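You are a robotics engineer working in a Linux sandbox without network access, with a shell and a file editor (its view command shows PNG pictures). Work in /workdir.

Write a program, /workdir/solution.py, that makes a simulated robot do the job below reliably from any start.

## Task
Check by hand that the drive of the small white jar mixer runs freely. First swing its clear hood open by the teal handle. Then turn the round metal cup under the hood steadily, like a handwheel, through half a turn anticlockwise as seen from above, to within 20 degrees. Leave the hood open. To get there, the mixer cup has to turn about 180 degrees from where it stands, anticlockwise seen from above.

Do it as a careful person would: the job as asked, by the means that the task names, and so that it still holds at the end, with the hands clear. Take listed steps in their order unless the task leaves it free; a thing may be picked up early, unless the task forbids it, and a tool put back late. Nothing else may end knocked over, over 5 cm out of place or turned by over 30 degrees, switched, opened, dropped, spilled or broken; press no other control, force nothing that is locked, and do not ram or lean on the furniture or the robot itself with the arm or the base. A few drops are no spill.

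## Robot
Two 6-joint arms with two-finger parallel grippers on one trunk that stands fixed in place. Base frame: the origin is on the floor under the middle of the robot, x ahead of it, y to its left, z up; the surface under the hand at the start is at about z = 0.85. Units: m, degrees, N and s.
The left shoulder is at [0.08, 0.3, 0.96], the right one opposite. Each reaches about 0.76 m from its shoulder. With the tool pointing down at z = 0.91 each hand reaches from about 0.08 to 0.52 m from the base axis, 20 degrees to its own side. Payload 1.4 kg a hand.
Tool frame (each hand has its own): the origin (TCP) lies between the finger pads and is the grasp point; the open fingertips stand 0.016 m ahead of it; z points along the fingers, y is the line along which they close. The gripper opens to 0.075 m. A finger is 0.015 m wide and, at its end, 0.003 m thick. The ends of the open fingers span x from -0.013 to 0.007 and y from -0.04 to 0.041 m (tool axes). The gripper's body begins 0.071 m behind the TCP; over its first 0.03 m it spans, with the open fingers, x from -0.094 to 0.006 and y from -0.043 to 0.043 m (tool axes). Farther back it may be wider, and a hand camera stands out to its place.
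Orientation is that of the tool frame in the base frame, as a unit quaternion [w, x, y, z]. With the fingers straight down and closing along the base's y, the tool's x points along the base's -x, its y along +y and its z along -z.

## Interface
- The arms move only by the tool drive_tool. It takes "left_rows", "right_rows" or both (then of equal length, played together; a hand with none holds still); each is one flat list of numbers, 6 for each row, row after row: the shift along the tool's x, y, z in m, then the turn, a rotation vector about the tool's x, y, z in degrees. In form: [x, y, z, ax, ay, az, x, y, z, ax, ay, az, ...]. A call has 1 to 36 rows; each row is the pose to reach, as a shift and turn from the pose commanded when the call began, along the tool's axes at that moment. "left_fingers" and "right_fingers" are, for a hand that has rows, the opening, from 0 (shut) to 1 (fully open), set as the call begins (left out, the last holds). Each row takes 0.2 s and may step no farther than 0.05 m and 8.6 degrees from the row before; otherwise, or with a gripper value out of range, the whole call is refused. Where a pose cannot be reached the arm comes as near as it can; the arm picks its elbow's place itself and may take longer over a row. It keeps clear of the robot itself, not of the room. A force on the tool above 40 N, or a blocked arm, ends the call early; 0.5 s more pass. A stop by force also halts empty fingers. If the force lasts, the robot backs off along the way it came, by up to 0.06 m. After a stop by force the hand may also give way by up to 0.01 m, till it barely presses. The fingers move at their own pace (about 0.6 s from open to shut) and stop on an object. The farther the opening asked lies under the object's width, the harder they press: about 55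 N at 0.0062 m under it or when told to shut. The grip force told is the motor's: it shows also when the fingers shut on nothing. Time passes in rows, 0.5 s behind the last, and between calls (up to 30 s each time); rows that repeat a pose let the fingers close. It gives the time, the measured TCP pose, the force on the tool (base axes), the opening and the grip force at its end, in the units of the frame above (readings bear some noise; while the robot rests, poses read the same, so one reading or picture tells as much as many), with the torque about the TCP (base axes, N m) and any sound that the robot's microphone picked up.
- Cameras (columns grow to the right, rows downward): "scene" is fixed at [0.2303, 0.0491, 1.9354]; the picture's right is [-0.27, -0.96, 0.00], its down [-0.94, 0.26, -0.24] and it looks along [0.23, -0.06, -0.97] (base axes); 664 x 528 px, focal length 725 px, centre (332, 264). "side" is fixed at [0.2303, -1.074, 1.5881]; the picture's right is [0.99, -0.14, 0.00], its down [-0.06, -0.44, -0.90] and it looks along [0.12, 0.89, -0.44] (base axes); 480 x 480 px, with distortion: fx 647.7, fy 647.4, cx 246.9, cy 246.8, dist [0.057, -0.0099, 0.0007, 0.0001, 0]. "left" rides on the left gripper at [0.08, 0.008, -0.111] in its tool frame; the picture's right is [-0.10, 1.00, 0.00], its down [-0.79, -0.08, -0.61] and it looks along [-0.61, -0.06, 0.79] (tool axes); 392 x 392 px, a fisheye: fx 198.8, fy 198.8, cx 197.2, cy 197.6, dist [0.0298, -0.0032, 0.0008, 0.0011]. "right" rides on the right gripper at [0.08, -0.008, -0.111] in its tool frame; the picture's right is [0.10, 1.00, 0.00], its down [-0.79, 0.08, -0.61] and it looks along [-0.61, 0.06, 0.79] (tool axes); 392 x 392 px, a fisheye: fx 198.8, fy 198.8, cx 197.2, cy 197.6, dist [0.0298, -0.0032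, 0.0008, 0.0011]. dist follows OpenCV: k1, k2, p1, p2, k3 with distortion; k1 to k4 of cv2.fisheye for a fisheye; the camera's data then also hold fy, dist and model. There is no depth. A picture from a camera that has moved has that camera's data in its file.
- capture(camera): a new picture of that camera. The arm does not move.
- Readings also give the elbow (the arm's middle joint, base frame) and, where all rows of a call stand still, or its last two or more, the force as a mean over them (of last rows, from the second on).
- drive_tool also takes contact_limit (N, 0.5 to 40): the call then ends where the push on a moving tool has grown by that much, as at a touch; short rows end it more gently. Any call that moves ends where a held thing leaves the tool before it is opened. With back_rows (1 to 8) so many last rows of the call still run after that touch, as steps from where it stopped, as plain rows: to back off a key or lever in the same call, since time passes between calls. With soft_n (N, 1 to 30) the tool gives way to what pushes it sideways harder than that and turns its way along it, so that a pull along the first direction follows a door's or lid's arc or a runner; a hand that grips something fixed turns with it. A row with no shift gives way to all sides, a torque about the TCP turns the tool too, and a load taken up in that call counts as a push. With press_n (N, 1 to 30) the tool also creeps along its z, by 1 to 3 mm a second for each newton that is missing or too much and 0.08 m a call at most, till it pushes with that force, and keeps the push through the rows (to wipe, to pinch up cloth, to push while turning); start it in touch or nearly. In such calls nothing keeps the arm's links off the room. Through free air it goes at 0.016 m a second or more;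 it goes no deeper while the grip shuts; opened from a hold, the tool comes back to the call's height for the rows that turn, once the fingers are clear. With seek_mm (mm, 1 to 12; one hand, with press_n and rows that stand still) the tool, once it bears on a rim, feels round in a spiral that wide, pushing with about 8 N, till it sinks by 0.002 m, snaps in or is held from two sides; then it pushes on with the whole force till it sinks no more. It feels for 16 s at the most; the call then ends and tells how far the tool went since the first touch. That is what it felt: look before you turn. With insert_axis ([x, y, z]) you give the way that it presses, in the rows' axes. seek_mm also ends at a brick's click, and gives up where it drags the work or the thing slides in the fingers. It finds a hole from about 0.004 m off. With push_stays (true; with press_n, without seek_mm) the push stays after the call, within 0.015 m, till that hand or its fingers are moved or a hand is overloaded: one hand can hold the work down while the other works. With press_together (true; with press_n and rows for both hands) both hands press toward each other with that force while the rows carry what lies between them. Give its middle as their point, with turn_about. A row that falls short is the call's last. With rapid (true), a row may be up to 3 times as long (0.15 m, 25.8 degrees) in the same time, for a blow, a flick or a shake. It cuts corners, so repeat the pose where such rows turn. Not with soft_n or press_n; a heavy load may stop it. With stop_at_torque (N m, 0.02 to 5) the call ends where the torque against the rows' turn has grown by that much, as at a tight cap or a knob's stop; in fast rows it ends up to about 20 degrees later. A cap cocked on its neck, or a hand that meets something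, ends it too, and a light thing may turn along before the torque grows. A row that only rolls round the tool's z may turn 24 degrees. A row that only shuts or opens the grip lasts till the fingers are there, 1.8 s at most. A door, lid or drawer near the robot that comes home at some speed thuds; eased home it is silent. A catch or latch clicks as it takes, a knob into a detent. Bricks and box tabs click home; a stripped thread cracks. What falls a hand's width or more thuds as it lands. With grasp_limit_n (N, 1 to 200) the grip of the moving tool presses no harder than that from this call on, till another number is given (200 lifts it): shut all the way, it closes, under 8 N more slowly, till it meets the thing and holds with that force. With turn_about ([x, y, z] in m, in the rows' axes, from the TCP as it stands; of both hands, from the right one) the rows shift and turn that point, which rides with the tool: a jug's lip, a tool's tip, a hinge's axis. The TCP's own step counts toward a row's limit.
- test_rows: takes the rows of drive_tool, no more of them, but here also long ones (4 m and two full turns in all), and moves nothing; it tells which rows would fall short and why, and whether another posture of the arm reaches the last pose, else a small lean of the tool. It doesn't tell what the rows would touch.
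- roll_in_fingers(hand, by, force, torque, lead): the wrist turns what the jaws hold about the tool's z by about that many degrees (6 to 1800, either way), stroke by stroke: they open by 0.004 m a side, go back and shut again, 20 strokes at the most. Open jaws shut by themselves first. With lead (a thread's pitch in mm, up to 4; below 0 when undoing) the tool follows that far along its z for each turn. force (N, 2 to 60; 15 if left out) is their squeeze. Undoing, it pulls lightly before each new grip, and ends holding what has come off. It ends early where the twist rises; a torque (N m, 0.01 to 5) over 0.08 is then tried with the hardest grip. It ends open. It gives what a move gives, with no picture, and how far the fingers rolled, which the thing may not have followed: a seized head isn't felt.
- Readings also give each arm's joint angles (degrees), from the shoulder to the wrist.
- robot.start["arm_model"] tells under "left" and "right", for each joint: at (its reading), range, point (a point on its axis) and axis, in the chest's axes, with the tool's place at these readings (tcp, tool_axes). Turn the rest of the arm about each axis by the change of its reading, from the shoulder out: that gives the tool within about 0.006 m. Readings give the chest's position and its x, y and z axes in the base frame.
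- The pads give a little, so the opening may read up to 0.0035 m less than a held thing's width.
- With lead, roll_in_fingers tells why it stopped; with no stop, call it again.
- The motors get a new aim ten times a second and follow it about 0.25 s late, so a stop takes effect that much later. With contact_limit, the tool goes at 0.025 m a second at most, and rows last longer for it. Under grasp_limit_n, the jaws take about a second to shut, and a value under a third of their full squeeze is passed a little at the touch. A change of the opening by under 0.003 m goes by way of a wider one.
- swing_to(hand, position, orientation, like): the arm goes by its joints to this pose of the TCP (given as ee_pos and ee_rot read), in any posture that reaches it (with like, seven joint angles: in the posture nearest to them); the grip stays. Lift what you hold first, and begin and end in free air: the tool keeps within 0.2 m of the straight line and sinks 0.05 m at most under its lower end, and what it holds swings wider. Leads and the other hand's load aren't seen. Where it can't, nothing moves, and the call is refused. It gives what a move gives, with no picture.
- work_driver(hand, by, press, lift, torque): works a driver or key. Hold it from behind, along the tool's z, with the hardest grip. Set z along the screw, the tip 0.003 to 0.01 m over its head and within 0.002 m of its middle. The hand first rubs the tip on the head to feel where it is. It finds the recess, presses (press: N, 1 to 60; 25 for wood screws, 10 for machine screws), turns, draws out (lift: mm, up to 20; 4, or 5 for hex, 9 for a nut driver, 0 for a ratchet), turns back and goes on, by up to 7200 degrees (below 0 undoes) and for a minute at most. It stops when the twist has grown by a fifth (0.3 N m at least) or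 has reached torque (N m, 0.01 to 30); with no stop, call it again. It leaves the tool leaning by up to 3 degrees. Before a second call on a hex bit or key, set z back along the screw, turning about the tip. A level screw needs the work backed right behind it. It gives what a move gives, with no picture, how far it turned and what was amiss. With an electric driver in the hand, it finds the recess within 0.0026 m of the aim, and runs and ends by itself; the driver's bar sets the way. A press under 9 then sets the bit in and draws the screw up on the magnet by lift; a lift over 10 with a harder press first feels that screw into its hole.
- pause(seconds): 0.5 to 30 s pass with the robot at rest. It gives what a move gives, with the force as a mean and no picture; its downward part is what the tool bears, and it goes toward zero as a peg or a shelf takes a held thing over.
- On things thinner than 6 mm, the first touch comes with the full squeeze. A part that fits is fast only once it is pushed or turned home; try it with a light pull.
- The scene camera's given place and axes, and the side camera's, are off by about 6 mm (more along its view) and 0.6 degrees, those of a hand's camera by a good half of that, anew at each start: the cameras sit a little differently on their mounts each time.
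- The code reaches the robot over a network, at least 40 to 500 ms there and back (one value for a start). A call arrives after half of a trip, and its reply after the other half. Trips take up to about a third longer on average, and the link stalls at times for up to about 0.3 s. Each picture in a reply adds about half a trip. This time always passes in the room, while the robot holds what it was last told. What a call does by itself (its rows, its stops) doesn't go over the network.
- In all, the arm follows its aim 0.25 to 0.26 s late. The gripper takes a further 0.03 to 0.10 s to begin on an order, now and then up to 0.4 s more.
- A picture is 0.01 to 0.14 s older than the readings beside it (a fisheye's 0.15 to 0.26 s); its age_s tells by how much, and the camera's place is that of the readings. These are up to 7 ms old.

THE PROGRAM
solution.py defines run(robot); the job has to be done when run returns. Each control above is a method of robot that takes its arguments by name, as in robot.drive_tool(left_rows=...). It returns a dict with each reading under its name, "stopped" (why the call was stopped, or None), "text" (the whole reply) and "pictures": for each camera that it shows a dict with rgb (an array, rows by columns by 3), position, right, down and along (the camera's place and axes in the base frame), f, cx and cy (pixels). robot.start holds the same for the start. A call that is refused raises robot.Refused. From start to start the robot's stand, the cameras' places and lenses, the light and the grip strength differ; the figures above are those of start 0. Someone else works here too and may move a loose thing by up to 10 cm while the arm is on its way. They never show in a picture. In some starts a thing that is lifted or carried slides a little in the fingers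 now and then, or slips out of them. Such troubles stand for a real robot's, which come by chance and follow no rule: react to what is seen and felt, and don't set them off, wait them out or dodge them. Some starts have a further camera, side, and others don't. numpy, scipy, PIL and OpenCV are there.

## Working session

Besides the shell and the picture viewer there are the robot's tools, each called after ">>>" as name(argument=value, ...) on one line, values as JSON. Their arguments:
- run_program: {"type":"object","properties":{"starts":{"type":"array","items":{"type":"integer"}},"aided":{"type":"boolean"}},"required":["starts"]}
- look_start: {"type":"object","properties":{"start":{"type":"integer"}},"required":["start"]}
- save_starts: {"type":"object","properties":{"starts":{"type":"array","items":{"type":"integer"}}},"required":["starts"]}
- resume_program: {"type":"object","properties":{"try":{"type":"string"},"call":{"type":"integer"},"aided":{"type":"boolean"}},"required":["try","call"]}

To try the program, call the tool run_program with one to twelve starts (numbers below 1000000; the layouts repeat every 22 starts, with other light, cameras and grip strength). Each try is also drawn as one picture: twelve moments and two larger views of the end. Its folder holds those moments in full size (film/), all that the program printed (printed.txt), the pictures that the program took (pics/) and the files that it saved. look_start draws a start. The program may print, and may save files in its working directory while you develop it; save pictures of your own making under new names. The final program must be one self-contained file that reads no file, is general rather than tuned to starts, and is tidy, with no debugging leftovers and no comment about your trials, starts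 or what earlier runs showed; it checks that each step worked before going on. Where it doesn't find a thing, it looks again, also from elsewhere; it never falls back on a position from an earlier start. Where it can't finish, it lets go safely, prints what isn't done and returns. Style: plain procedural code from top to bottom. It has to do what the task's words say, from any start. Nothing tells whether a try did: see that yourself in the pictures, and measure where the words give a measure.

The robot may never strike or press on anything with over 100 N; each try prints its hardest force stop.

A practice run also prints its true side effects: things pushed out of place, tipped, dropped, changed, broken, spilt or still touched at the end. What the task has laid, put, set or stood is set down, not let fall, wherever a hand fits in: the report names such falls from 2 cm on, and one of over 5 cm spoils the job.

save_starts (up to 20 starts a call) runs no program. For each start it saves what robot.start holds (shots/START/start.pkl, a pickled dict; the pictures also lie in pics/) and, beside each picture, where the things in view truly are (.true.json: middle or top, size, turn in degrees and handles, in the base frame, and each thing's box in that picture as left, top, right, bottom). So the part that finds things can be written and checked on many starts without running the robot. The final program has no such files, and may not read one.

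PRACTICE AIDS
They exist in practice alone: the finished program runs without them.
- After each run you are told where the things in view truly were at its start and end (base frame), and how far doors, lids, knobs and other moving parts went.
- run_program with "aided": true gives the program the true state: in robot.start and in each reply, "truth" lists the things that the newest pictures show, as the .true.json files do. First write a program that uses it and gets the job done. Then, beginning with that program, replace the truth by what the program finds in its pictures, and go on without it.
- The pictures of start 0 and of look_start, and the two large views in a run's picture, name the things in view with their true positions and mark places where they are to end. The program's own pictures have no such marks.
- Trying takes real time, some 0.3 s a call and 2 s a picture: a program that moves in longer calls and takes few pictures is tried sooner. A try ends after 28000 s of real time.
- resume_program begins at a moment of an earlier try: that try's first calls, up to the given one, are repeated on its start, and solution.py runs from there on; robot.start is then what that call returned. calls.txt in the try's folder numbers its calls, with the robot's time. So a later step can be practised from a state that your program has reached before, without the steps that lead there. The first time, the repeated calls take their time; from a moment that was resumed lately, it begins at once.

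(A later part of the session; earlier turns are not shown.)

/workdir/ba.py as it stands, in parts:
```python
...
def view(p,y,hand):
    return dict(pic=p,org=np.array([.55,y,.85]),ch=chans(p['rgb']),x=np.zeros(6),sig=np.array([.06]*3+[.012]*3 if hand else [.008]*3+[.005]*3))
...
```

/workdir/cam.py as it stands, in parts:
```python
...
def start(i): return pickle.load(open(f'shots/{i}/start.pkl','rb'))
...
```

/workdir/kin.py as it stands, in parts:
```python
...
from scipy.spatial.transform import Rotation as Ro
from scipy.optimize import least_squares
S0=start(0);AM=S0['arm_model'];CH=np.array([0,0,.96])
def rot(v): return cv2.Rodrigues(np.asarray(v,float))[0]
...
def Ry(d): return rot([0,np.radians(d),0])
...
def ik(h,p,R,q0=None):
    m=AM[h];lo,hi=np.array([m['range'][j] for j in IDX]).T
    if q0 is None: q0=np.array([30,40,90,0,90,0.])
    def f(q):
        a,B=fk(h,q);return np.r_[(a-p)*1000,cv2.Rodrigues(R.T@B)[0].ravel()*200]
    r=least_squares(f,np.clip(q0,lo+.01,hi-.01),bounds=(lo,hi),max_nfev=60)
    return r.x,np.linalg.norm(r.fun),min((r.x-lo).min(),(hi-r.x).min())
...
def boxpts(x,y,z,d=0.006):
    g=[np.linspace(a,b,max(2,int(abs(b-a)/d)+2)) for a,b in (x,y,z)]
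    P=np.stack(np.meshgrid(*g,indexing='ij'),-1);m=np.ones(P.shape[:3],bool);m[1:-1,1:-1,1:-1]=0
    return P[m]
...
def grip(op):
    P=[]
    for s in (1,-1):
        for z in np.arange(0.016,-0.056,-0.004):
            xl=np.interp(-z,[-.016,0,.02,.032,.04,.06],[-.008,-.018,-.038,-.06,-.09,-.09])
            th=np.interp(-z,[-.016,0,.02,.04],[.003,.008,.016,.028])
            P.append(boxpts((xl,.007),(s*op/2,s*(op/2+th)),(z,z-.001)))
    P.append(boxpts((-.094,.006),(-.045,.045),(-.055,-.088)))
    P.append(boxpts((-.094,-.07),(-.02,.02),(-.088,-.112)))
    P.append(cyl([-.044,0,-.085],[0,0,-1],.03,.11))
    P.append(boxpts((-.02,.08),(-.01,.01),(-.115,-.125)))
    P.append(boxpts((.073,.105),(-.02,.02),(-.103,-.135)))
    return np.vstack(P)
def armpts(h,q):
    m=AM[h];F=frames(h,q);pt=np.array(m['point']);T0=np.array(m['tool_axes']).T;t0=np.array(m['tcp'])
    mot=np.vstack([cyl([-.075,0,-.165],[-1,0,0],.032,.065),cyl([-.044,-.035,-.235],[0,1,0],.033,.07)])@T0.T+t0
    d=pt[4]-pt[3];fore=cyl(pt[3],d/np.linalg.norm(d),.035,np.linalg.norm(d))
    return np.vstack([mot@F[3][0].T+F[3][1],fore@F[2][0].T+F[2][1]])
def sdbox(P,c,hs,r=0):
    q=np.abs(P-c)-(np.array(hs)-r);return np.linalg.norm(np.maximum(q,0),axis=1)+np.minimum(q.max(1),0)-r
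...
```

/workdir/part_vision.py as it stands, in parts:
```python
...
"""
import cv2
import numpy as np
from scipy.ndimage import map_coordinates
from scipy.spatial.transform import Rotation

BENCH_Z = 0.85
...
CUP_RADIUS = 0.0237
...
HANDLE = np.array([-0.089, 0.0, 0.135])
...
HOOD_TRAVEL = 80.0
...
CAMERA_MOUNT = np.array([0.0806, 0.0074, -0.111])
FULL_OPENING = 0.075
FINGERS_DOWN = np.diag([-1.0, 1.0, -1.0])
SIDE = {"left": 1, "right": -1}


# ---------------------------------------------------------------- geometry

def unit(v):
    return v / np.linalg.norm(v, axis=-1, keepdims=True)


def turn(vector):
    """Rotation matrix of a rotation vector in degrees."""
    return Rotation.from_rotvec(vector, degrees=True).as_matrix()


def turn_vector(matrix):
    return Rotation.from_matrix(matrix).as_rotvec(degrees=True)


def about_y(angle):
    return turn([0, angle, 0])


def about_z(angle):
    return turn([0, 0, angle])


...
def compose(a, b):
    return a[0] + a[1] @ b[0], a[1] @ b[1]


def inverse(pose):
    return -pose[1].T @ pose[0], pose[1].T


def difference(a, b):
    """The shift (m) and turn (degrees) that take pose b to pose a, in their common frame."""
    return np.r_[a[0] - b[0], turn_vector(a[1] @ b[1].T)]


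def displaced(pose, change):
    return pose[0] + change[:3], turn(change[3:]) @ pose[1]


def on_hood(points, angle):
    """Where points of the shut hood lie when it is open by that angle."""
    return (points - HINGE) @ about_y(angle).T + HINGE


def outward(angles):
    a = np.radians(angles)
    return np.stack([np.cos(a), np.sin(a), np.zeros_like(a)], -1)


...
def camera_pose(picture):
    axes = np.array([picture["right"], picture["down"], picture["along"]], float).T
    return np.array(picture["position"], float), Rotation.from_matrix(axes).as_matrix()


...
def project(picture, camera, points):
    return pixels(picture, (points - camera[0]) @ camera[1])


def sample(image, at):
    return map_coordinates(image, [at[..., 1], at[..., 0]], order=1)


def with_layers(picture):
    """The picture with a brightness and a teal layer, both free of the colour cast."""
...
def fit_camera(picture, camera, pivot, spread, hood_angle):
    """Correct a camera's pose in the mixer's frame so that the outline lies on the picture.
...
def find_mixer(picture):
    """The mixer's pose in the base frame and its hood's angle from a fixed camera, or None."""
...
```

```bash
cd /workdir; cat > part_motion.py <<'E'


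def fingertip_in(picture, near):
    """The pixel of the dark finger's end that lies near that pixel."""
    zoom = 4
    corner = np.round(near).astype(int) - 18
    patch = picture["bright"][corner[1]:corner[1] + 44, corner[0]:corner[0] + 36]
    patch = cv2.resize(patch, None, fx=zoom, fy=zoom)
    finger, ground = np.percentile(patch[-8 * zoom:], 10), np.median(patch[:8 * zoom])
    _, labels = cv2.connectedComponents((patch < 0.6 * finger + 0.4 * ground).astype(np.uint8))
    rows, columns = np.nonzero(labels == np.bincount(labels[-1], minlength=2)[1:].argmax() + 1)
    if ground < 1.6 * finger or not len(rows) or rows.min() == 0:
        return None
    end = np.array([columns[rows < rows.min() + 2 * zoom].mean(), rows.min()])
    return corner + (end + 0.5) / zoom - 0.5


def camera_mount(picture, tool, hand):
    """The hand camera's pose in the tool frame, set by where the open fingertips show."""
    mount = CAMERA_MOUNT * [1, SIDE[hand], 1], tool[1].T @ camera_pose(picture)[1]
    tips = np.array([FINGERTIP * [1, -1, 1], FINGERTIP])
    seen = [fingertip_in(picture, near) for near in project(picture, mount, tips)]
    if any(tip is None for tip in seen):
        return None

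    def misses(shift):
        miss = project(picture, (mount[0] + shift, mount[1]), tips) - seen
        return np.r_[miss.ravel() / 0.5, shift / 0.005]

    fit = least_squares(misses, np.zeros(3), x_scale=0.005)
    return (mount[0] + fit.x, mount[1]) if fit.cost < 15 else None


def mark_profile(picture, camera):
    bearing = np.degrees(np.arctan2(camera[0][1], camera[0][0]))
    angles = bearing + np.arange(-78, 78.1, 1)
    points = CUP_RADIUS * outward(angles)[:, None] + np.linspace([0, 0, 0.083], [0, 0, 0.099], 9)
    return angles, np.median(sample(picture["bright"], project(picture, camera, points)), 1)


# ---------------------------------------------------------------- moving

class Trouble(Exception):
    """A step that did not work."""


def read_pose(reply, hand):
    w, x, y, z = reply[hand + "_ee_rot"]
    return np.array(reply[hand + "_ee_pos"]), Rotation.from_quat([x, y, z, w]).as_matrix()


def new_arm(robot, hand):
    """What is known of one arm.

    command is the pose last commanded, lag how far that lies beyond the pose read, and error
    how far the pose read lies from the true one.
    """
    pose = read_pose(robot.start, hand)
    mount = camera_mount(with_layers(robot.start["pictures"][hand]), pose, hand)
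    return {"hand": hand, "pose": pose, "command": pose, "mount": mount,
            "lag": np.zeros(6), "error": np.zeros(6), "opening": robot.start[hand + "_opening"]}


def drive(robot, arm, commands, opening=None, **limits):
    """Command these poses (base frame), one each 0.2 s."""
    hand = arm["hand"]
    if opening is not None:
        limits[hand + "_fingers"] = opening / FULL_OPENING
    for first in range(0, len(commands), 36):
        part = commands[first:first + 36]
        steps = [compose(inverse(arm["command"]), pose) for pose in part]
        rows = [float(v) for shift, rotation in steps for v in (*shift, *turn_vector(rotation))]
        reply = robot.drive_tool(**{hand + "_rows": rows}, **limits)
        arm["pose"], arm["opening"] = read_pose(reply, hand), reply[hand + "_opening"]
        short = [key for key in reply if key.startswith(hand + " hand out of reach")]
        print("   t %.1f n %d lag" % (reply["t"], len(part)), (difference(part[-1], arm["pose"]) * [1e3, 1e3, 1e3, 1, 1, 1]).round(1), "F", reply[hand + "_force"], "op", arm["opening"], reply[hand + "_grasp_force"], np.array(reply[hand + "_joint angles"]).round(), {k: v for k, v in reply.items() if "sound" in k})  # DEBUG
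        if reply["stopped"] or short:
            arm["command"] = displaced(arm["pose"], arm["lag"])
            raise Trouble(f"the {hand} arm stopped: {reply['stopped'] or reply[short[0]]}")
        arm["command"] = part[-1]


def glide(robot, arm, command, speed, opening=None):
    """Go straight to a commanded pose at about that speed (m/s)."""
    change = difference(command, arm["command"])
    count = int(max(np.linalg.norm(change[:3]) / (0.2 * speed),
                    np.linalg.norm(change[3:]) / min(8, 60 * speed))) + 1
    poses = [displaced(arm["command"], change * (k + 1) / count) for k in range(count)]
    drive(robot, arm, poses + poses[-1:], opening)


def reading_for(arm, mixer, pose):
    """What the arm reads when the tool is truly at this pose of the mixer's frame."""
    return displaced(compose(mixer, pose), arm["error"])


def go_to(robot, arm, mixer, pose, speed=0.1, opening=None, within=None):
    """Go to a pose of the mixer's frame; with within (m), make up for the joints' softness."""
    reading = reading_for(arm, mixer, pose)
    glide(robot, arm, displaced(reading, arm["lag"]), speed, opening)
    for _ in range(6 if within else 0):
        miss = difference(reading, arm["pose"])
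        if np.linalg.norm(miss[:3]) < within and np.linalg.norm(miss[3:]) < 1:
            break
        if np.linalg.norm(miss[:3]) > 0.02:
            raise Trouble(f"the {arm['hand']} arm is held up")
        arm["lag"] = np.clip(arm["lag"] + 0.8 * miss, -MOST_LAG, MOST_LAG)
        glide(robot, arm, displaced(reading, arm["lag"]), speed)


def set_fingers(robot, arm, opening, **limits):
    drive(robot, arm, [arm["command"]] * 6, opening, **limits)


def look(robot, arm, mixer, hood_angle):
    """Find the tool's true pose from its camera, and so the error of the arm's readings.

    Returns the picture, and the camera's and the tool's pose in the mixer's frame.
    """
    hand = arm["hand"]
    picture = with_layers(robot.capture(camera=hand)["pictures"][hand])
    tool = compose(inverse(mixer), displaced(arm["pose"], -arm["error"]))
    spread = [0.008] * 3 + [2] * 3 if arm["error"].any() else [0.016] * 3 + [4] * 3
    camera, support = fit_camera(picture, compose(tool, arm["mount"]), tool[0], spread, hood_angle)
    LOG.append(dict(picture={k: v for k, v in picture.items() if k not in ("bright", "teal")}, guess=compose(tool, arm["mount"]), pivot=tool[0], spread=spread, hood=hood_angle, camera=camera, support=support, hand=hand, mount=arm["mount"], read=arm["pose"], mixer=mixer))  # DEBUG
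    if support["disc"] < 15 or support["panel"] < 10:
        print(support)  # DEBUG
        raise Trouble(f"the {hand} camera does not show the mixer where it was")
    tool = compose(camera, inverse(arm["mount"]))
    arm["error"] = difference(arm["pose"], compose(mixer, tool))
    print("look", len(LOG) - 1, support, "err", (arm["error"] * [1e3, 1e3, 1e3, 1, 1, 1]).round(1), "tool", (tool[0] * 1e3).round(1))  # DEBUG
    return picture, camera, tool


# ---------------------------------------------------------------- the job

def pointing(bearing, dip):
    """The tool's axes with the fingers closing level, pointing that way and that far down."""
    return about_z(bearing) @ about_y(dip - 90) @ FINGERS_DOWN


def backed_off(pose, distance):
    return pose[0] - distance * pose[1][:, 2], pose[1]


def handle_pose(hand, angle):
    """The tool pinching the handle's bar from above and below, the hood open by that angle."""
    side = SIDE[hand]
    dip = np.interp(angle, [0, HOOD_TRAVEL], [30, 20])
    axes = about_y(dip) @ pointing(-15 * side, 0) @ about_z(-90 * side)
    return on_hood(HANDLE, angle) - axes @ BAR_IN_TOOL, axes


def cup_pose(bearing):
    """The tool with its pads on the cup's sides."""
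    return about_z(bearing) @ CUP_GRIP, pointing(bearing, CUP_DIP)


def hover_pose(bearing):
    """The tool before and above the cup, clear of it and of the open hood."""
    return about_z(bearing) @ CUP_HOVER, pointing(bearing, CUP_DIP)


def aside_pose(hand):
    """A pose in the base frame that leaves the mixer in view."""
    return np.array([0.38, 0.27 * SIDE[hand], BENCH_Z + 0.17]), pointing(-15 * SIDE[hand], 55)


def open_hood(robot, arm, mixer, angle):
    hand = arm["hand"]
    grip = handle_pose(hand, angle)
    go_to(robot, arm, mixer, backed_off(grip, 0.08))
    look(robot, arm, mixer, angle)
    go_to(robot, arm, mixer, backed_off(grip, 0.035), 0.05, within=0.003)
    look(robot, arm, mixer, angle)
    go_to(robot, arm, mixer, backed_off(grip, 0.02), 0.05, HANDLE_OPENING, within=0.002)
    go_to(robot, arm, mixer, grip, 0.025, within=0.002)
    look(robot, arm, mixer, angle)
    set_fingers(robot, arm, 0, grasp_limit_n=12)
    robot.capture(camera=hand)  # DEBUG
    if not 0.003 < arm["opening"] < 0.015:
        raise Trouble("the fingers missed the handle")
    for angles in np.array_split(np.arange(angle + 2, HOOD_TRAVEL + 0.1, 2), 4):
        drive(robot, arm, [displaced(reading_for(arm, mixer, handle_pose(hand, a)), arm["lag"]) for a in angles])
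        robot.capture(camera=hand)  # DEBUG
    set_fingers(robot, arm, HANDLE_OPENING)
    robot.capture(camera=hand)  # DEBUG
    go_to(robot, arm, mixer, backed_off(handle_pose(hand, HOOD_TRAVEL), 0.04), 0.03)
    go_to(robot, arm, mixer, backed_off(handle_pose(hand, HOOD_TRAVEL), 0.12))
    glide(robot, arm, aside_pose(hand), 0.12, FULL_OPENING)


def turn_stroke(robot, arm, mixer, first, last):
    go_to(robot, arm, mixer, hover_pose(last), 0.08, within=0.003)
    look(robot, arm, mixer, None)
    last_error = arm["error"]
    go_to(robot, arm, mixer, hover_pose(first), 0.08, within=0.003)
    look(robot, arm, mixer, None)
    first_error = arm["error"]
    go_to(robot, arm, mixer, backed_off(cup_pose(first), 0.02), 0.04, CUP_OPENING, within=0.002)
    go_to(robot, arm, mixer, cup_pose(first), 0.025, within=0.002)
    robot.capture(camera=arm["hand"])  # DEBUG
    set_fingers(robot, arm, 0, grasp_limit_n=30)
    robot.capture(camera=arm["hand"])  # DEBUG
    before = arm["pose"]
    commands = []
    for share in np.linspace(0, 1, 21)[1:]:
        arm["error"] = first_error + share * (last_error - first_error)
        commands.append(displaced(reading_for(arm, mixer, cup_pose(first + share * (last - first))), arm["lag"]))
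    drive(robot, arm, commands + commands[-1:])
    print("turned", difference(arm["pose"], before)[3:], last_error[5] - first_error[5])  # DEBUG
    robot.capture(camera=arm["hand"])  # DEBUG
    robot.capture(camera="side")  # DEBUG
    set_fingers(robot, arm, CUP_OPENING)
    go_to(robot, arm, mixer, backed_off(cup_pose(last), 0.02), 0.04)


def run(robot):
    mixer, angle = find_mixer(with_layers(robot.start["pictures"]["scene"]))
    arm = new_arm(robot, "left" if mixer[0][1] > -0.01 else "right")
    print(mixer, angle, arm["mount"])
    try:
        glide(robot, arm, displaced(arm["command"], np.r_[0, 0, 0.07, 0, 0, 0]), 0.12)
        glide(robot, arm, aside_pose(arm["hand"]), 0.12)
        open_hood(robot, arm, mixer, 0)
        print(find_mixer(with_layers(robot.capture(camera="scene")["pictures"]["scene"])))
        go_to(robot, arm, mixer, backed_off(hover_pose(0), 0.04))
        look(robot, arm, mixer, None)
        for _ in range(3):
            turn_stroke(robot, arm, mixer, -30, 30)
        go_to(robot, arm, mixer, hover_pose(30), 0.08)
        go_to(robot, arm, mixer, hover_pose(-30), 0.08)
        look(robot, arm, mixer, None)
        go_to(robot, arm, mixer, backed_off(hover_pose(-30), 0.05), 0.08)
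        glide(robot, arm, aside_pose(arm["hand"]), 0.12, FULL_OPENING)
    except Trouble as trouble:
        print(trouble)
    pickle.dump(LOG, open("log.pkl", "wb"))  # DEBUG
E
python3 - <<'E'
s=open('part_vision.py').read()
s=s.replace('from scipy.spatial','from scipy.optimize import least_squares\nfrom scipy.spatial').replace('import cv2\n','import pickle  # DEBUG\nimport cv2\n')
s=s.replace('''SIDE = {"left": 1, "right": -1}
''','''SIDE = {"left": 1, "right": -1}
FINGERTIP = np.array([0.006, 0.039, 0.015])
MOST_LAG = np.array([0.015, 0.015, 0.015, 4, 4, 4])

# The grips.
BAR_IN_TOOL = np.array([-0.004, 0.0, 0.004])
HANDLE_OPENING = 0.028
CUP_GRIP = np.array([-0.004, 0.0, 0.097])
CUP_HOVER = np.array([-0.048, 0.0, 0.150])
CUP_DIP = 31.0
CUP_OPENING = 0.068
LOG = []  # DEBUG
np.set_printoptions(precision=4, suppress=True, linewidth=200)  # DEBUG
''')
open('part_vision.py','w').write(s)
E
cat part_vision.py part_motion.py > solution.py
cat > t14.py <<'E'
import kin
from solution import *
from kin import ik,grip,armpts,sdbox
def hood_d(P,y,ang):
    piv=np.array([.632,y,.955]);Q=(P-piv)@kin.Ry(ang)+piv;out=[]
    for rc in (0.0,.02):
        q=np.abs(Q[:,:2]-[.55,y])-(0.062-rc);d2=np.linalg.norm(np.maximum(q,0),axis=1)+np.minimum(q.max(1),0)-rc
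        dz=np.maximum(np.maximum(.928-Q[:,2],Q[:,2]-.999),0)
        out.append((np.minimum(np.hypot(np.abs(d2),dz),np.hypot(np.maximum(d2,0),Q[:,2]-.999))-.002).min())
    return min(out)
for h,y in (('left',.005),('left',.055),('right',-.045),('right',.005)):
    M=(np.array([.55,y,.85]),np.eye(3));s=SIDE[h];C=lambda p:compose(M,p)
    st=(np.array([.395,.3*s,.887]),FINGERS_DOWN);up=displaced(st,np.r_[0,0,.07,0,0,0])
    seq=[('start',st,0,.075),('up',up,0,.075),('aside',aside_pose(h),0,.075),('far',C(backed_off(handle_pose(h,0),.08)),0,.075),('near',C(backed_off(handle_pose(h,0),.035)),0,.075),('near2',C(backed_off(handle_pose(h,0),.02)),0,.028),('grip',C(handle_pose(h,0)),0,.028),('top',C(handle_pose(h,80)),80,.028),('back',C(backed_off(handle_pose(h,80),.12)),80,.028),('aside',aside_pose(h),80,.075),('hov0',C(backed_off(hover_pose(0),.04)),80,.075),('hov30',C(hover_pose(30)),80,.075),('hov-30',C(hover_pose(-30)),80,.075),('pre',C(backed_off(cup_pose(-30),.02)),80,.068),('cup-30',C(cup_pose(-30)),80,.068),('cup-15',C(cup_pose(-15)),80,.047),('cup0',C(cup_pose(0)),80,.047),('cup30',C(cup_pose(30)),80,.068)]
    q=np.array(kin.AM[h]['at'])[kin.IDX];prev=st;print(h,y)
    for nm,pose,ang,op in seq:
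        G=grip(op);w=[]
        for f in (np.linspace(0,1,6)[1:] if nm not in('top','cup30') else [1]):
            p,R=displaced(prev,difference(pose,prev)*f);q,e,mg=ik(h,p,R,q);P=np.vstack([G@R.T+p,armpts(h,q)])
            w.append([-e,mg,hood_d(P,y,ang)*1e3,sdbox(P,[.545,y,.887],[.105,.085,.0375]).min()*1e3,sdbox(P,[.68,y+.32,1.06],[.06,.14,.1]).min()*1e3])
        prev=pose;print('  ',nm,q.round(),np.min(w,0).round())
E
python3 t14.py
```

```text
left 0.005
   start [ 0. 26. 94. 60. 90.  0.] [ -0.  28. 166. 145.  85.]
   up [ 0. 24. 81. 75. 90.  0.] [ -0.  13. 166. 145.  85.]
   aside [  3. -11. 109.  47.  83. -10.] [ -0.  19. 156. 165. 105.]
   far [ 44. -10. 132.  -1. 113. 112.] [ -0.   6.  80.  80. 185.]
   near [ 40.   0. 129.  -8. 110. 110.] [ -0.   6.  37.  40. 189.]
   near2 [ 40.   4. 127. -10. 109. 110.] [ -0.   8.  23.  49. 190.]
   grip [ 38.   8. 125. -12. 109. 109.] [ -0.   8.   6.  39. 178.]
   top [ 26.  31.  68.  10. 100.  99.] [ -0.  19.   3. 172.  78.]
   back [ 30.   5.  93.  11. 103. 100.] [ -0.  18.  15. 180.  80.]
   aside [  3. -11. 109.  47.  83. -10.] [ -0.  39.  88. 153. 123.]
   hov0 [ 46.  19.  89.  23. 128.  28.] [ -0.  49. 102.  80. 153.]
   hov30 [ 48.  63.  14.  82. 147.  66.] [ -3.   6.  30.  61. 183.]
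   hov-30 [32. 62.  2. 76. 91.  1.] [-86.   0.  30.  61. 126.]
   pre [31. 69.  2. 69. 91.  1.] [-86.   0.  12.  19. 129.]
   cup-30 [31. 71.  2. 65. 91.  1.] [-84.   0.   9.   1. 129.]
   cup-15 [ 36.  71.   2.  66. 110.  15.] [-78.   0.  19.   4. 141.]
   cup0 [ 39.  73.   2.  69. 125.  30.] [-70.   0.  22.   8. 141.]
   cup30 [ 43.  75.   2.  79. 145.  61.] [ -6.   0.   9.   1. 154.]
left 0.055
   start [ 0. 26. 94. 60. 90.  0.] [ -0.  28. 116.  95.  85.]
   up [ 0. 24. 81. 75. 90.  0.] [ -0.  13. 116.  96.  85.]
   aside [  3. -11. 109.  47.  83. -10.] [ -0.  19. 109. 121. 105.]
   far [ 35. -18. 138.  -1. 106. 107.] [ -0.  11.  80.  80. 187.]
   near [ 33.  -6. 135.  -9. 104. 106.] [ -0.  11.  37.  40. 189.]
   near2 [ 32.  -3. 134. -11. 103. 106.] [ -0.  12.  23.  49. 190.]
   grip [ 31.   2. 131. -14. 102. 105.] [ -0.  12.   6.  39. 178.]
   top [21. 26. 76.  7. 95. 97.] [ -0.  21.   3. 172.  78.]
   back [22.  1. 98. 11. 96. 98.] [ -0.  20.  15. 180.  80.]
   aside [  3. -11. 109.  47.  83. -10.] [ -0.  41.  85. 133. 126.]
   hov0 [ 40.  11. 100.  18. 124.  24.] [ -0.  49. 102.  80. 156.]
   hov30 [ 44.  42.  55.  59. 145.  60.] [ -0.  29.  30.  61. 183.]
   hov-30 [ 25.  11. 106.   4.  86.  -3.] [ -0.  40.  30.  61. 126.]
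   pre [ 25.  19. 105.  -4.  86.  -2.] [ -0.  69.  12.  19. 129.]
   cup-30 [ 26.  24. 102.  -4.  86.  -2.] [ -0.  71.   9.   1. 129.]
   cup-15 [ 30.  24. 100.  -3. 103.   8.] [ -0.  73.  19.   4. 141.]
   cup0 [ 34.  27.  95.   3. 118.  19.] [ -0.  60.  22.   8. 141.]
   cup30 [ 39.  43.  65.  41. 143.  53.] [ -0.  35.   9.   1. 154.]
right -0.045
   start [ 0. 26. 94. 60. 90. -0.] [ -0.  28. 126. 105. 394.]
   up [ 0. 24. 81. 75. 90. -0.] [ -0.  13. 126. 106. 393.]
   aside [  3. -11. 109.  47.  83. -10.] [ -0.  19. 119. 130. 385.]
   far [ 37. -16. 137.  -1. 107. 108.] [ -0.  10.  80.  80. 272.]
   near [ 34.  -5. 134.  -9. 105. 107.] [ -0.  10.  37.  40. 238.]
   near2 [ 34.  -2. 132. -11. 104. 107.] [ -0.  11.  23.  49. 234.]
   grip [ 33.   3. 130. -14. 104. 106.] [ -0.  11.   6.  39. 219.]
   top [22. 27. 75.  8. 96. 97.] [ -0.  21.   3. 172. 150.]
   back [24.  2. 97. 11. 98. 98.] [ -0.  20.  15. 180. 172.]
   aside [  3. -11. 109.  47.  83. -10.] [ -0.  41.  86. 137. 247.]
   hov0 [ 42.  12.  98.  19. 125.  25.] [ -0.  49. 102.  80. 181.]
   hov30 [ 26.  12. 105.   4.  87.  -2.] [ -0.  60.  30.  61. 183.]
   hov-30 [ 45.  44.  50.  62. 146.  62.] [ -0.  26.  30.  61. 126.]
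   pre [ 42.  44.  60.  48. 144.  57.] [ -0.  29.  12.  19. 122.]
   cup-30 [ 40.  45.  61.  44. 143.  54.] [ -0.  34.   9.   1. 114.]
   cup-15 [ 38.  35.  82.  18. 133.  34.] [ -0.  36.  19.   4. 121.]
   cup0 [ 35.  29.  93.   5. 119.  20.] [ -0.  47.  22.   8. 141.]
   cup30 [ 27.  25. 100.  -4.  87.  -2.] [ -0.  75.   9.   1. 154.]
right 0.005
   start [ 0. 26. 94. 60. 90. -0.] [ -0.  28. 176. 155. 441.]
   up [ 0. 24. 81. 75. 90. -0.] [ -0.  13. 176. 155. 441.]
   aside [  3. -11. 109.  47.  83. -10.] [ -0.  19. 166. 173. 430.]
   far [ 45.  -8. 131.  -1. 114. 113.] [ -0.   5.  80.  80. 272.]
   near [ 42.   2. 127.  -7. 111. 111.] [ -0.   6.  37.  40. 238.]
   near2 [ 41.   5. 125.  -9. 111. 110.] [ -0.   7.  23.  49. 234.]
   grip [ 40.   9. 123. -11. 110. 110.] [ -0.   8.   6.  39. 219.]
   top [ 28.  32.  66.  11. 101.  99.] [ -0.  19.   3. 172. 150.]
   back [ 31.   7.  92.  12. 104. 100.] [ -0.  18.  15. 180. 172.]
   aside [  3. -11. 109.  47.  83. -10.] [ -0.  38.  89. 155. 256.]
   hov0 [ 47.  20.  87.  24. 129.  29.] [ -0.  49. 102.  80. 181.]
   hov30 [33. 17. 98.  6. 92.  1.] [ -0.  56.  30.  61. 183.]
   hov-30 [ 48.  64.  14.  81. 147.  66.] [ -8.   7.  30.  61. 126.]
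   pre [ 46.  63.  26.  69. 146.  63.] [ -6.   8.  12.  19. 121.]
   cup-30 [ 44.  62.  30.  63. 145.  61.] [ -0.  20.   9.   1. 112.]
   cup-15 [ 42.  43.  67.  28. 136.  39.] [ -0.  34.  19.   4. 119.]
   cup0 [ 40.  35.  82.  11. 123.  23.] [ -0.  44.  22.   8. 141.]
   cup30 [32. 30. 93. -1. 92.  1.] [ -0.  82.   9.   1. 154.]
```

```bash
cd /workdir; python3 - <<'E'
s=open('kin.py').read()
s=s.replace("    P.append(boxpts((.073,.105),(-.02,.02),(-.103,-.135)))","    P.append(boxpts((-.0115,.0115),(-.0115,.0115),(-.023,0),.004)@Ry(-37.6).T+[.0806,.0074,-.111]);P.append(P[-1]*[1,-1,1])")
s=s.replace("boxpts((-.02,.08),(-.01,.01),(-.115,-.125))","boxpts((-.02,.08),(-.01,.01),(-.115,-.125))")
open('kin.py','w').write(s)
E
cat > t15.py <<'E'
import kin
from solution import *
from kin import ik,grip,armpts,sdbox
exec(open('t14.py').read().split('for h,y in')[0].split('sdbox\n')[1])
y=.005;h='left';M=(np.array([.55,y,.85]),np.eye(3))
for dip in (30,33,36):
  print('dip',dip)
  for b in (-50,-42,-35,-25,-15,0,15,20,25):
    o=[]
    for pos,op in (([-.004,0,.097],.068),([-.045,0,.14],.075)):
        p,R=compose(M,(about_z(b)@pos,pointing(b,dip)));q,e,mg=ik(h,p,R,np.array([30,25,100,0,90,0.]));P=np.vstack([grip(op)@R.T+p,armpts(h,q)])
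        far=P[np.linalg.norm(P-p,axis=1)>.06]
        o.append(np.r_[e,q[2],hood_d(P,y,ang=80)*1e3,hood_d(P,y,ang=77)*1e3,sdbox(far,[.545,y,.887],[.105,.085,.0375],.009).min()*1e3,sdbox(P,[.68,y+.32,1.06],[.06,.14,.1]).min()*1e3].round())
    print('  ',b,*o)
for dip in (22,26,30):
  for az in (-15,-22):
    o=[]
    for ang,back in ((0,.08),(0,0),(80,0)):
        R=about_y(dip)@pointing(az,0)@about_z(-90);p,R=compose(M,backed_off((on_hood(HANDLE,ang)-R@BAR_IN_TOOL,R),back));q,e,mg=ik(h,p,R,np.array([30,25,100,0,90,90.]));P=np.vstack([grip(.028)@R.T+p,armpts(h,q)])
        o.append(np.r_[e,q[2],q[5],hood_d(P,y,ang)*1e3,sdbox(P,[.68,y+.32,1.06],[.06,.14,.1]).min()*1e3].round())
    print(dip,az,*o)
E
python3 t15.py
```

```text
dip 30
   -50 [  0.  92.   8.   6.  10. 114.] [  0.  97.   5.   1.  66. 104.]
   -42 [  0.  94.   8.   6.   5. 120.] [  0. 100.  14.   9.  64. 115.]
   -35 [  0.  96.   8.   6.   5. 126.] [  0. 101.  22.  16.  63. 122.]
   -25 [  0.  95.   9.   6.   9. 131.] [  0. 101.  34.  28.  66. 129.]
   -15 [  0.  93.  15.  10.  20. 131.] [  0.  98.  46.  39.  71. 138.]
   0 [  0.  86.  30.  24.  29. 134.] [  0.  89.  63.  56.  71. 155.]
   15 [  0.  72.  15.  10.  20. 143.] [  0.  71.  46.  39.  71. 174.]
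   20 [  0.  64.  11.   7.  15. 147.] [  0.  61.  40.  33.  70. 181.]
   25 [  0.  55.   9.   6.   9. 151.] [  0.  48.  34.  28.  66. 187.]
dip 33
   -50 [  0.  88.   9.   6.  14. 115.] [  0.  93.   1.  -2.  72. 104.]
   -42 [  0.  91.   9.   7.  10. 120.] [  0.  96.   9.   4.  70. 115.]
   -35 [  0.  92.   9.   7.  10. 126.] [  0.  97.  18.  11.  69. 122.]
   -25 [  0.  91.   8.   6.  13. 131.] [  0.  97.  29.  23.  71. 128.]
   -15 [  0.  89.  11.   6.  23. 130.] [  0.  94.  41.  34.  73. 136.]
   0 [  0.  82.  25.  20.  32. 132.] [  0.  85.  58.  51.  73. 152.]
   15 [  0.  67.  11.   6.  23. 139.] [  0.  66.  41.  34.  73. 170.]
   20 [  0.  60.   8.   6.  18. 143.] [  0.  56.  35.  28.  73. 176.]
   25 [  0.  50.   8.   6.  13. 147.] [  0.  42.  29.  23.  71. 182.]
dip 36
   -50 [  0.  84.   9.   7.  19. 115.] [  0.  89.  -1.  -2.  74. 104.]
   -42 [  0.  86.  10.   8.  16. 120.] [  0.  92.   4.   0.  74. 115.]
   -35 [  0.  87.  10.   7.  16. 126.] [  0.  93.  13.   6.  74. 122.]
   -25 [  0.  87.   8.   6.  18. 131.] [  0.  93.  25.  18.  74. 128.]
   -15 [  0.  85.   7.   5.  27. 130.] [  0.  90.  36.  29.  74. 134.]
   0 [  0.  77.  20.  15.  33. 130.] [  0.  80.  53.  46.  74. 148.]
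   15 [  0.  63.   7.   5.  27. 135.] [  0.  61.  36.  29.  74. 165.]
   20 [  0.  55.   8.   5.  23. 139.] [  0.  51.  31.  23.  74. 171.]
   25 [  0.  45.   8.   6.  18. 142.] [  0.  35.  25.  18.  74. 178.]
22 -15 [  0. 141. 108.  83. 243.] [  0. 131. 105.   7. 183.] [  0.  65. 100.   4.  78.]
22 -22 [  0. 144. 104.  80. 226.] [  0. 132. 103.   7. 173.] [ 0. 66. 99.  1. 68.]
26 -15 [  0. 137. 110.  81. 237.] [  0. 128. 107.   6. 180.] [  0.  58. 101.   4.  78.]
26 -22 [  0. 140. 106.  78. 222.] [  0. 130. 105.   6. 170.] [  0.  60. 100.   3.  68.]
30 -15 [  0. 132. 112.  79. 232.] [  0. 125. 109.   6. 178.] [  0.  50. 103.   4.  77.]
30 -22 [  0. 136. 108.  76. 216.] [  0. 127. 107.   6. 168.] [  0.  52. 101.   4.  67.]
```

```bash
cd /workdir; sed -i 's/CUP_DIP = 31.0/CUP_DIP = 33.0/; s/CUP_HOVER = .*/CUP_HOVER = np.array([-0.052, 0.0, 0.140])/' part_vision.py
python3 - <<'E'
s=open('part_motion.py').read()
s=s.replace('''    dip = np.interp(angle, [0, HOOD_TRAVEL], [30, 20])
    axes = about_y(dip)''','''    axes = about_y(22)''')
s=s.replace('''        for _ in range(3):
            turn_stroke(robot, arm, mixer, -30, 30)
        go_to(robot, arm, mixer, hover_pose(30), 0.08)
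        go_to(robot, arm, mixer, hover_pose(-30), 0.08)
        look(robot, arm, mixer, None)
        go_to(robot, arm, mixer, backed_off(hover_pose(-30), 0.05), 0.08)
''','''        mid = -11 * SIDE[arm["hand"]]
        for _ in range(3):
            turn_stroke(robot, arm, mixer, mid - 30, mid + 30)
        go_to(robot, arm, mixer, hover_pose(mid + 30), 0.08)
        go_to(robot, arm, mixer, hover_pose(mid - 30), 0.08)
        look(robot, arm, mixer, None)
        go_to(robot, arm, mixer, backed_off(hover_pose(mid - 30), 0.05), 0.08)
''')
open('part_motion.py','w').write(s)
E
cat part_vision.py part_motion.py > solution.py; python3 -c "
from solution import *
from cam import start
class R: pass
for i in range(40):
    r=R();r.start=start(i)
    o=[new_arm(r,h)['mount'] for h in SIDE]
    print(i,[None if m is None else ((m[0]-CAMERA_MOUNT*[1,s,1])*1e3).round(1) for m,s in zip(o,(1,-1))])
"
```

```text
0 [array([-2.3, -0.8,  6.1]), array([ 0.5, -1.1, -4.5])]
1 [array([ 1. , -3.7, -1.3]), None]
2 [array([-3.1, -0.4,  2.2]), array([-0.8, -1.1, -1.4])]
3 [array([-4.2,  2.9,  2.2]), array([-0.7, -0.3,  2.8])]
4 [array([ 1.9, -0.7,  0.8]), array([ 2.5,  1.6, -2.7])]
5 [array([-4.1,  2.9, -0. ]), array([-0.5, -0.7,  2.4])]
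6 [array([-0.4,  1.2, -3.9]), array([ 0.3, -2.9, -2.8])]
7 [array([-3.9,  1.5, -0.6]), array([-3.2, -0.4,  0.3])]
8 [array([-3.8,  0.4,  1. ]), array([  5.2,  -0.6, -10.2])]
9 [array([-1.9,  4. ,  0.6]), array([ 2.1, -1.6,  1. ])]
10 [array([3.9, 0.3, 3.4]), array([ 0.2,  1.3, -0. ])]
11 [array([-0.8, -0.4, -2. ]), array([-3.8, -0.1, -3. ])]
12 [array([4.8, 0.4, 1.1]), array([-1.6, -0.3,  0.8])]
13 [array([-2.8,  0.8,  0.7]), array([ 2.1,  0.9, -5.1])]
14 [array([-0.6,  2.2, -0.6]), array([-0.3, -2.9, -5.8])]
15 [array([ 1.1, -1.3, -0.8]), array([ 1.4,  0.2, -1.4])]
16 [array([ 5.1,  5.5, -0.5]), array([ 0.7, -4.3, -0.8])]
17 [array([ 3.6,  3. , -0. ]), array([-2.3,  0.8, -0. ])]
18 [array([-3.7,  3. ,  6. ]), array([ 4.6,  3.7, -6.3])]
19 [array([-2.3, -1.6, -3. ]), array([-0.5, -1.9,  1.5])]
20 [array([ 2.6,  4. , -3. ]), array([ 4.6, -1.6, -3.7])]
21 [array([3.5, 5.6, 1.1]), array([ 0.9, -3.8, -1.3])]
22 [array([-0.6, -1.2, -0.8]), None]
23 [array([-3.2, -0.2,  6.4]), None]
24 [array([-1.8,  2.6, -0.5]), array([ 0.2,  0.1, -4.8])]
25 [array([-3.7,  3.6,  1.2]), None]
26 [array([ 0.2,  3. , -1.5]), array([-0.9, -3.8, -5.3])]
27 [array([1.9, 4.2, 0.1]), array([-1. ,  2. ,  3.8])]
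28 [array([-0. , -1.2, -0.3]), array([ 4.7, -1.2, -9.8])]
29 [array([ 2.6, -1.3,  3.9]), array([ 4. , -1.2, -0.7])]
30 [array([-8.2, -0.7,  9.8]), array([ 8.4, -3. , -7.1])]
31 [array([-0.2,  2.4,  3. ]), array([-0.2,  2.9, -0.4])]
32 [array([-0.9, -1. , -4.6]), array([ 2.1, -1.7, -5.1])]
33 [array([-2.9, -1.5, -2.4]), array([-0.9, -0.1,  0.9])]
34 [array([-1.6,  1.8, -1.9]), array([ 4.6, -3.4, -7.6])]
35 [array([ 0.1,  0.3, -4.1]), array([-2.9, -2.9, -2.2])]
36 [array([ 3.6,  6.2, -3.5]), array([ 1.7,  1.9, -1.3])]
37 [array([-0.4,  0. ,  0.3]), array([-0.6, -1.9,  2.2])]
38 [array([-1.7,  0.2, -2.6]), array([-2.1,  2.7, -4.5])]
39 [array([-2.2,  0.4,  4.9]), array([ 5.9,  1.4, -5.3])]
```

>>> run_program(starts=[2])

```text
start 2: the program ran to its end; ended at 64 s after 36 calls; force stops 0; side effects: none; picture: runs/004_start2/film.png
truly, at the start (base frame, m): mixer hood middle [0.55, 0.005, 0.977], turned to -0.0 degrees (shut 0.0, open 80.0); mixer cup middle [0.55, 0.005, 0.94], turned to -0.0 degrees (shut 0.0, open 360.0); sponge middle [0.57, -0.35, 0.866]; crucible middle [0.583, 0.255, 0.872], turned -90.0 degrees; firing tray middle [0.585, 0.23, 0.857], turned -92.0 degrees; crucible middle [0.583, 0.21, 0.872], turned -53.0 degrees; jar mixer cord middle [0.606, -0.155, 0.863]; mixer time dial middle [0.429, -0.044, 0.888], turned to 0.0 degrees (shut 0.0, open 90.0); jar mixer plug middle [0.663, -0.21, 0.945], turned -90.0 degrees; cell light switch middle [0.647, 0.265, 1.016], turned to 90.0 degrees (shut 0.0, open 90.0); back button middle [0.652, 0.375, 1.018], slid to -0.0 (shut 0.0, open 0.004); cell power switch middle [0.648, 0.21, 1.016], turned to 90.0 degrees (shut 0.0, open 90.0); mixer start button middle [0.434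, -0.003, 0.89], slid to -0.0 (shut 0.0, open 0.004); emergency stop button middle [0.63, 0.21, 1.093], slid to 0.0 (shut 0.0, open 0.008); cleaner spray bottle middle [0.715, -0.372, 0.985], turned 0.0 degrees; jar mixer middle [0.545, 0.005, 0.9], turned -90.0 degrees
truly, at the end (base frame, m): mixer hood middle [0.64, 0.005, 1.039], turned to 79.9 degrees (shut 0.0, open 80.0); mixer cup middle [0.55, 0.005, 0.94], turned to -0.0 degrees (shut 0.0, open 360.0); jar mixer middle [0.545, 0.005, 0.9], turned -90.0 degrees; mixer start button middle [0.434, -0.003, 0.89], slid to -0.0 (shut 0.0, open 0.004); mixer time dial middle [0.429, -0.044, 0.888], turned to 0.0 degrees (shut 0.0, open 90.0); sponge middle [0.57, -0.35, 0.866]; cell power switch middle [0.648, 0.21, 1.016], turned to 90.0 degrees (shut 0.0, open 90.0); crucible middle [0.583, 0.21, 0.872], turned -53.0 degrees; emergency stop button middle [0.63, 0.21, 1.093], slid to 0.0 (shut 0.0, open 0.008); firing tray middle [0.585, 0.23, 0.857], turned -92.0 degrees; crucible middle [0.583, 0.255, 0.872], turned -90.0 degrees; jar mixer cord middle [0.606, -0.155, 0.863]; cell light switch middle [0.647, 0.265, 1.016], turned to 90.0 degrees (shut 0.0, open 90.0); jar mixer plug middle [0.663, -0.21, 0.945], turned -90.0 degrees; cleaner spray bottle middle [0.715, -0.372, 0.985], turned 0.0 degrees; cleaner spray bottle trigger middle [0.678, -0.372, 1.075], turned to -0.0 degrees (shut 0.0, open 20.0)
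truly, parts that move: mixer hood turns from 0 (shut) to 80 (open) degrees: -0 at the start, -0 to 79.9 on the way, 79.9 at the end; mixer cup turns from 0 (shut) to 360 (open) degrees: -0 at the start, -0 to -0 on the way, -0 at the end; mixer time dial turns from 0 (shut) to 90 (open) degrees: 0 at the start, 0 to 0 on the way, 0 at the end; cell light switch turns from 0 (shut) to 90 (open) degrees: 90 at the start, 90 to 90 on the way, 90 at the end; back button slides from 0 (shut) to 4 (open) mm: -0 at the start, -0 to -0 on the way, -0 at the end; cell power switch turns from 0 (shut) to 90 (open) degrees: 90 at the start, 90 to 90 on the way, 90 at the end; mixer start button slides from 0 (shut) to 4 (open) mm: -0 at the start, -0 to -0 on the way, -0 at the end; emergency stop button slides from 0 (shut) to 8 (open) mm: 0 at the start, 0 to 0 on the way, 0 at the end
3.4   2.9   0.1] tool [-93.1  -3.3 136.9]
   t 22.1 n 6 lag [ 2.5 -0.4  1.1  0.2 -0.4 -0.1] F [-3.2, 1.3, 0.1] op 0.0101 9.8 [ 37.  13.   0. 126. -22. 108. 103.] {}
   t 25.4 n 10 lag [ 8.  -1.2 16.4 -0.8 -3.  -0.3] F [-10.1, 4.5, -2.0] op 0.0103 9.7 [ 36.  11.   0. 116.  -7. 107. 103.] {}
   t 28.6 n 10 lag [ 5.5 -2.1  8.8 -0.5 -1.7 -0.6] F [-7.1, 3.2, -2.7] op 0.0101 8.8 [ 32.  14.   0. 100.   3. 105. 101.] {}
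   t 31.8 n 10 lag [ 3.7 -2.6  5.  -0.3 -1.3 -0.8] F [-8.1, 3.8, -4.6] op 0.0103 10.2 [ 29.  24.   0.  80.  13. 102.  99.] {}
   t 35.0 n 10 lag [ 4.3 -2.9  2.9 -0.7 -1.  -0.7] F [-13.1, 5.1, -5.6] op 0.0101 9.1 [26. 38.  0. 55. 23. 99. 97.] {}
   t 37.6 n 6 lag [ 2.8 -1.  -0.2 -0.1 -0.6 -0.1] F [-3.5, 1.0, -0.9] op 0.0281 0.0 [25. 38.  0. 54. 23. 98. 97.] {}
   t 40.4 n 8 lag [-3.3 -1.   6.8 -0.2 -0.7  0.1] F [5.2, -2.5, 1.9] op 0.0281 0.0 [26. 30.  0. 66. 20. 98. 97.] {}
   t 42.4 n 6 lag [-4.2  1.   0.9  0.2  0.3  0.2] F [5.3, -0.8, 1.5] op 0.0281 0.0 [ 28.  13.   0.  83.  19. 100.  98.] {}
   t 46.3 n 15 lag [-2.6  2.4 -1.4  0.5  0.4  0.2] F [2.4, -0.7, 2.1] op 0.0749 0.0 [  3. -11.   0. 109.  47.  83.  -9.] {}
((array([ 0.5365, -0.0049,  0.85  ]), array([[ 0.9998, -0.0203,  0.    ],
       [ 0.0203,  0.9998,  0.    ],
       [ 0.    ,  0.    ,  1.    ]])), 79.0)
   t 51.5 n 16 lag [ 2.1 -4.3 -0.2 -0.3 -0.4  0.4] F [-2.8, 4.7, -1.5] op 0.0749 0.0 [ 43.  24.   0.  85.  27. 124.  25.] {}
look 3 {'disc': 48, 'panel': 41, 'body': 30, 'cup': 6} err [ 24.4  18.7 -10.3   3.4   3.8  -0.2] tool [-79.1  -3.2 155.5]
   t 54.0 n 5 lag [ 0.3 -1.9 -4.2  0.3  0.1  0.2] F [0.1, 0.3, 0.1] op 0.0749 0.1 [ 44.  44.   0.  52.  52. 137.  46.] {}
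   t 55.2 n 2 lag [-1.1 -1.2 -6.   0.5  0.3  0.2] F [-1.0, 1.7, 1.0] op 0.0749 0.1 [ 45.  44.   0.  53.  52. 138.  46.] {}
   t 56.4 n 2 lag [-0.9 -1.2 -4.   0.6  0.3  0.2] F [1.2, -2.2, 1.4] op 0.0749 0.1 [ 45.  44.   0.  54.  52. 138.  46.] {}
look 4 {'disc': 47, 'panel': 36, 'body': 30, 'cup': 3} err [23.7 21.4 -6.4  3.1  4.2 -0.4] tool [-48.2 -19.8 134.7]
   t 60.8 n 14 lag [ 1.1  1.3  7.7 -0.3 -0.7 -0.1] F [-0.8, -0.4, -1.4] op 0.0749 0.2 [ 26.  23.   0.  91.  17.  77. -10.] {}
   t 62.0 n 2 lag [ 1.4  0.7  9.8 -0.5 -1.1 -0.1] F [-2.0, 1.1, -3.3] op 0.0749 0.0 [ 25.  22.   0.  90.  18.  76. -10.] {}
   t 63.1 n 2 lag [ 1.4  0.6  9.4 -0.5 -1.2 -0.1] F [0.1, 0.7, -2.6] op 0.0749 0.1 [ 25.  22.   0.  90.  18.  76. -10.] {}
{'disc': 48, 'panel': 0, 'body': 11, 'cup': 7}
the left camera does not show the mixer where it was
```

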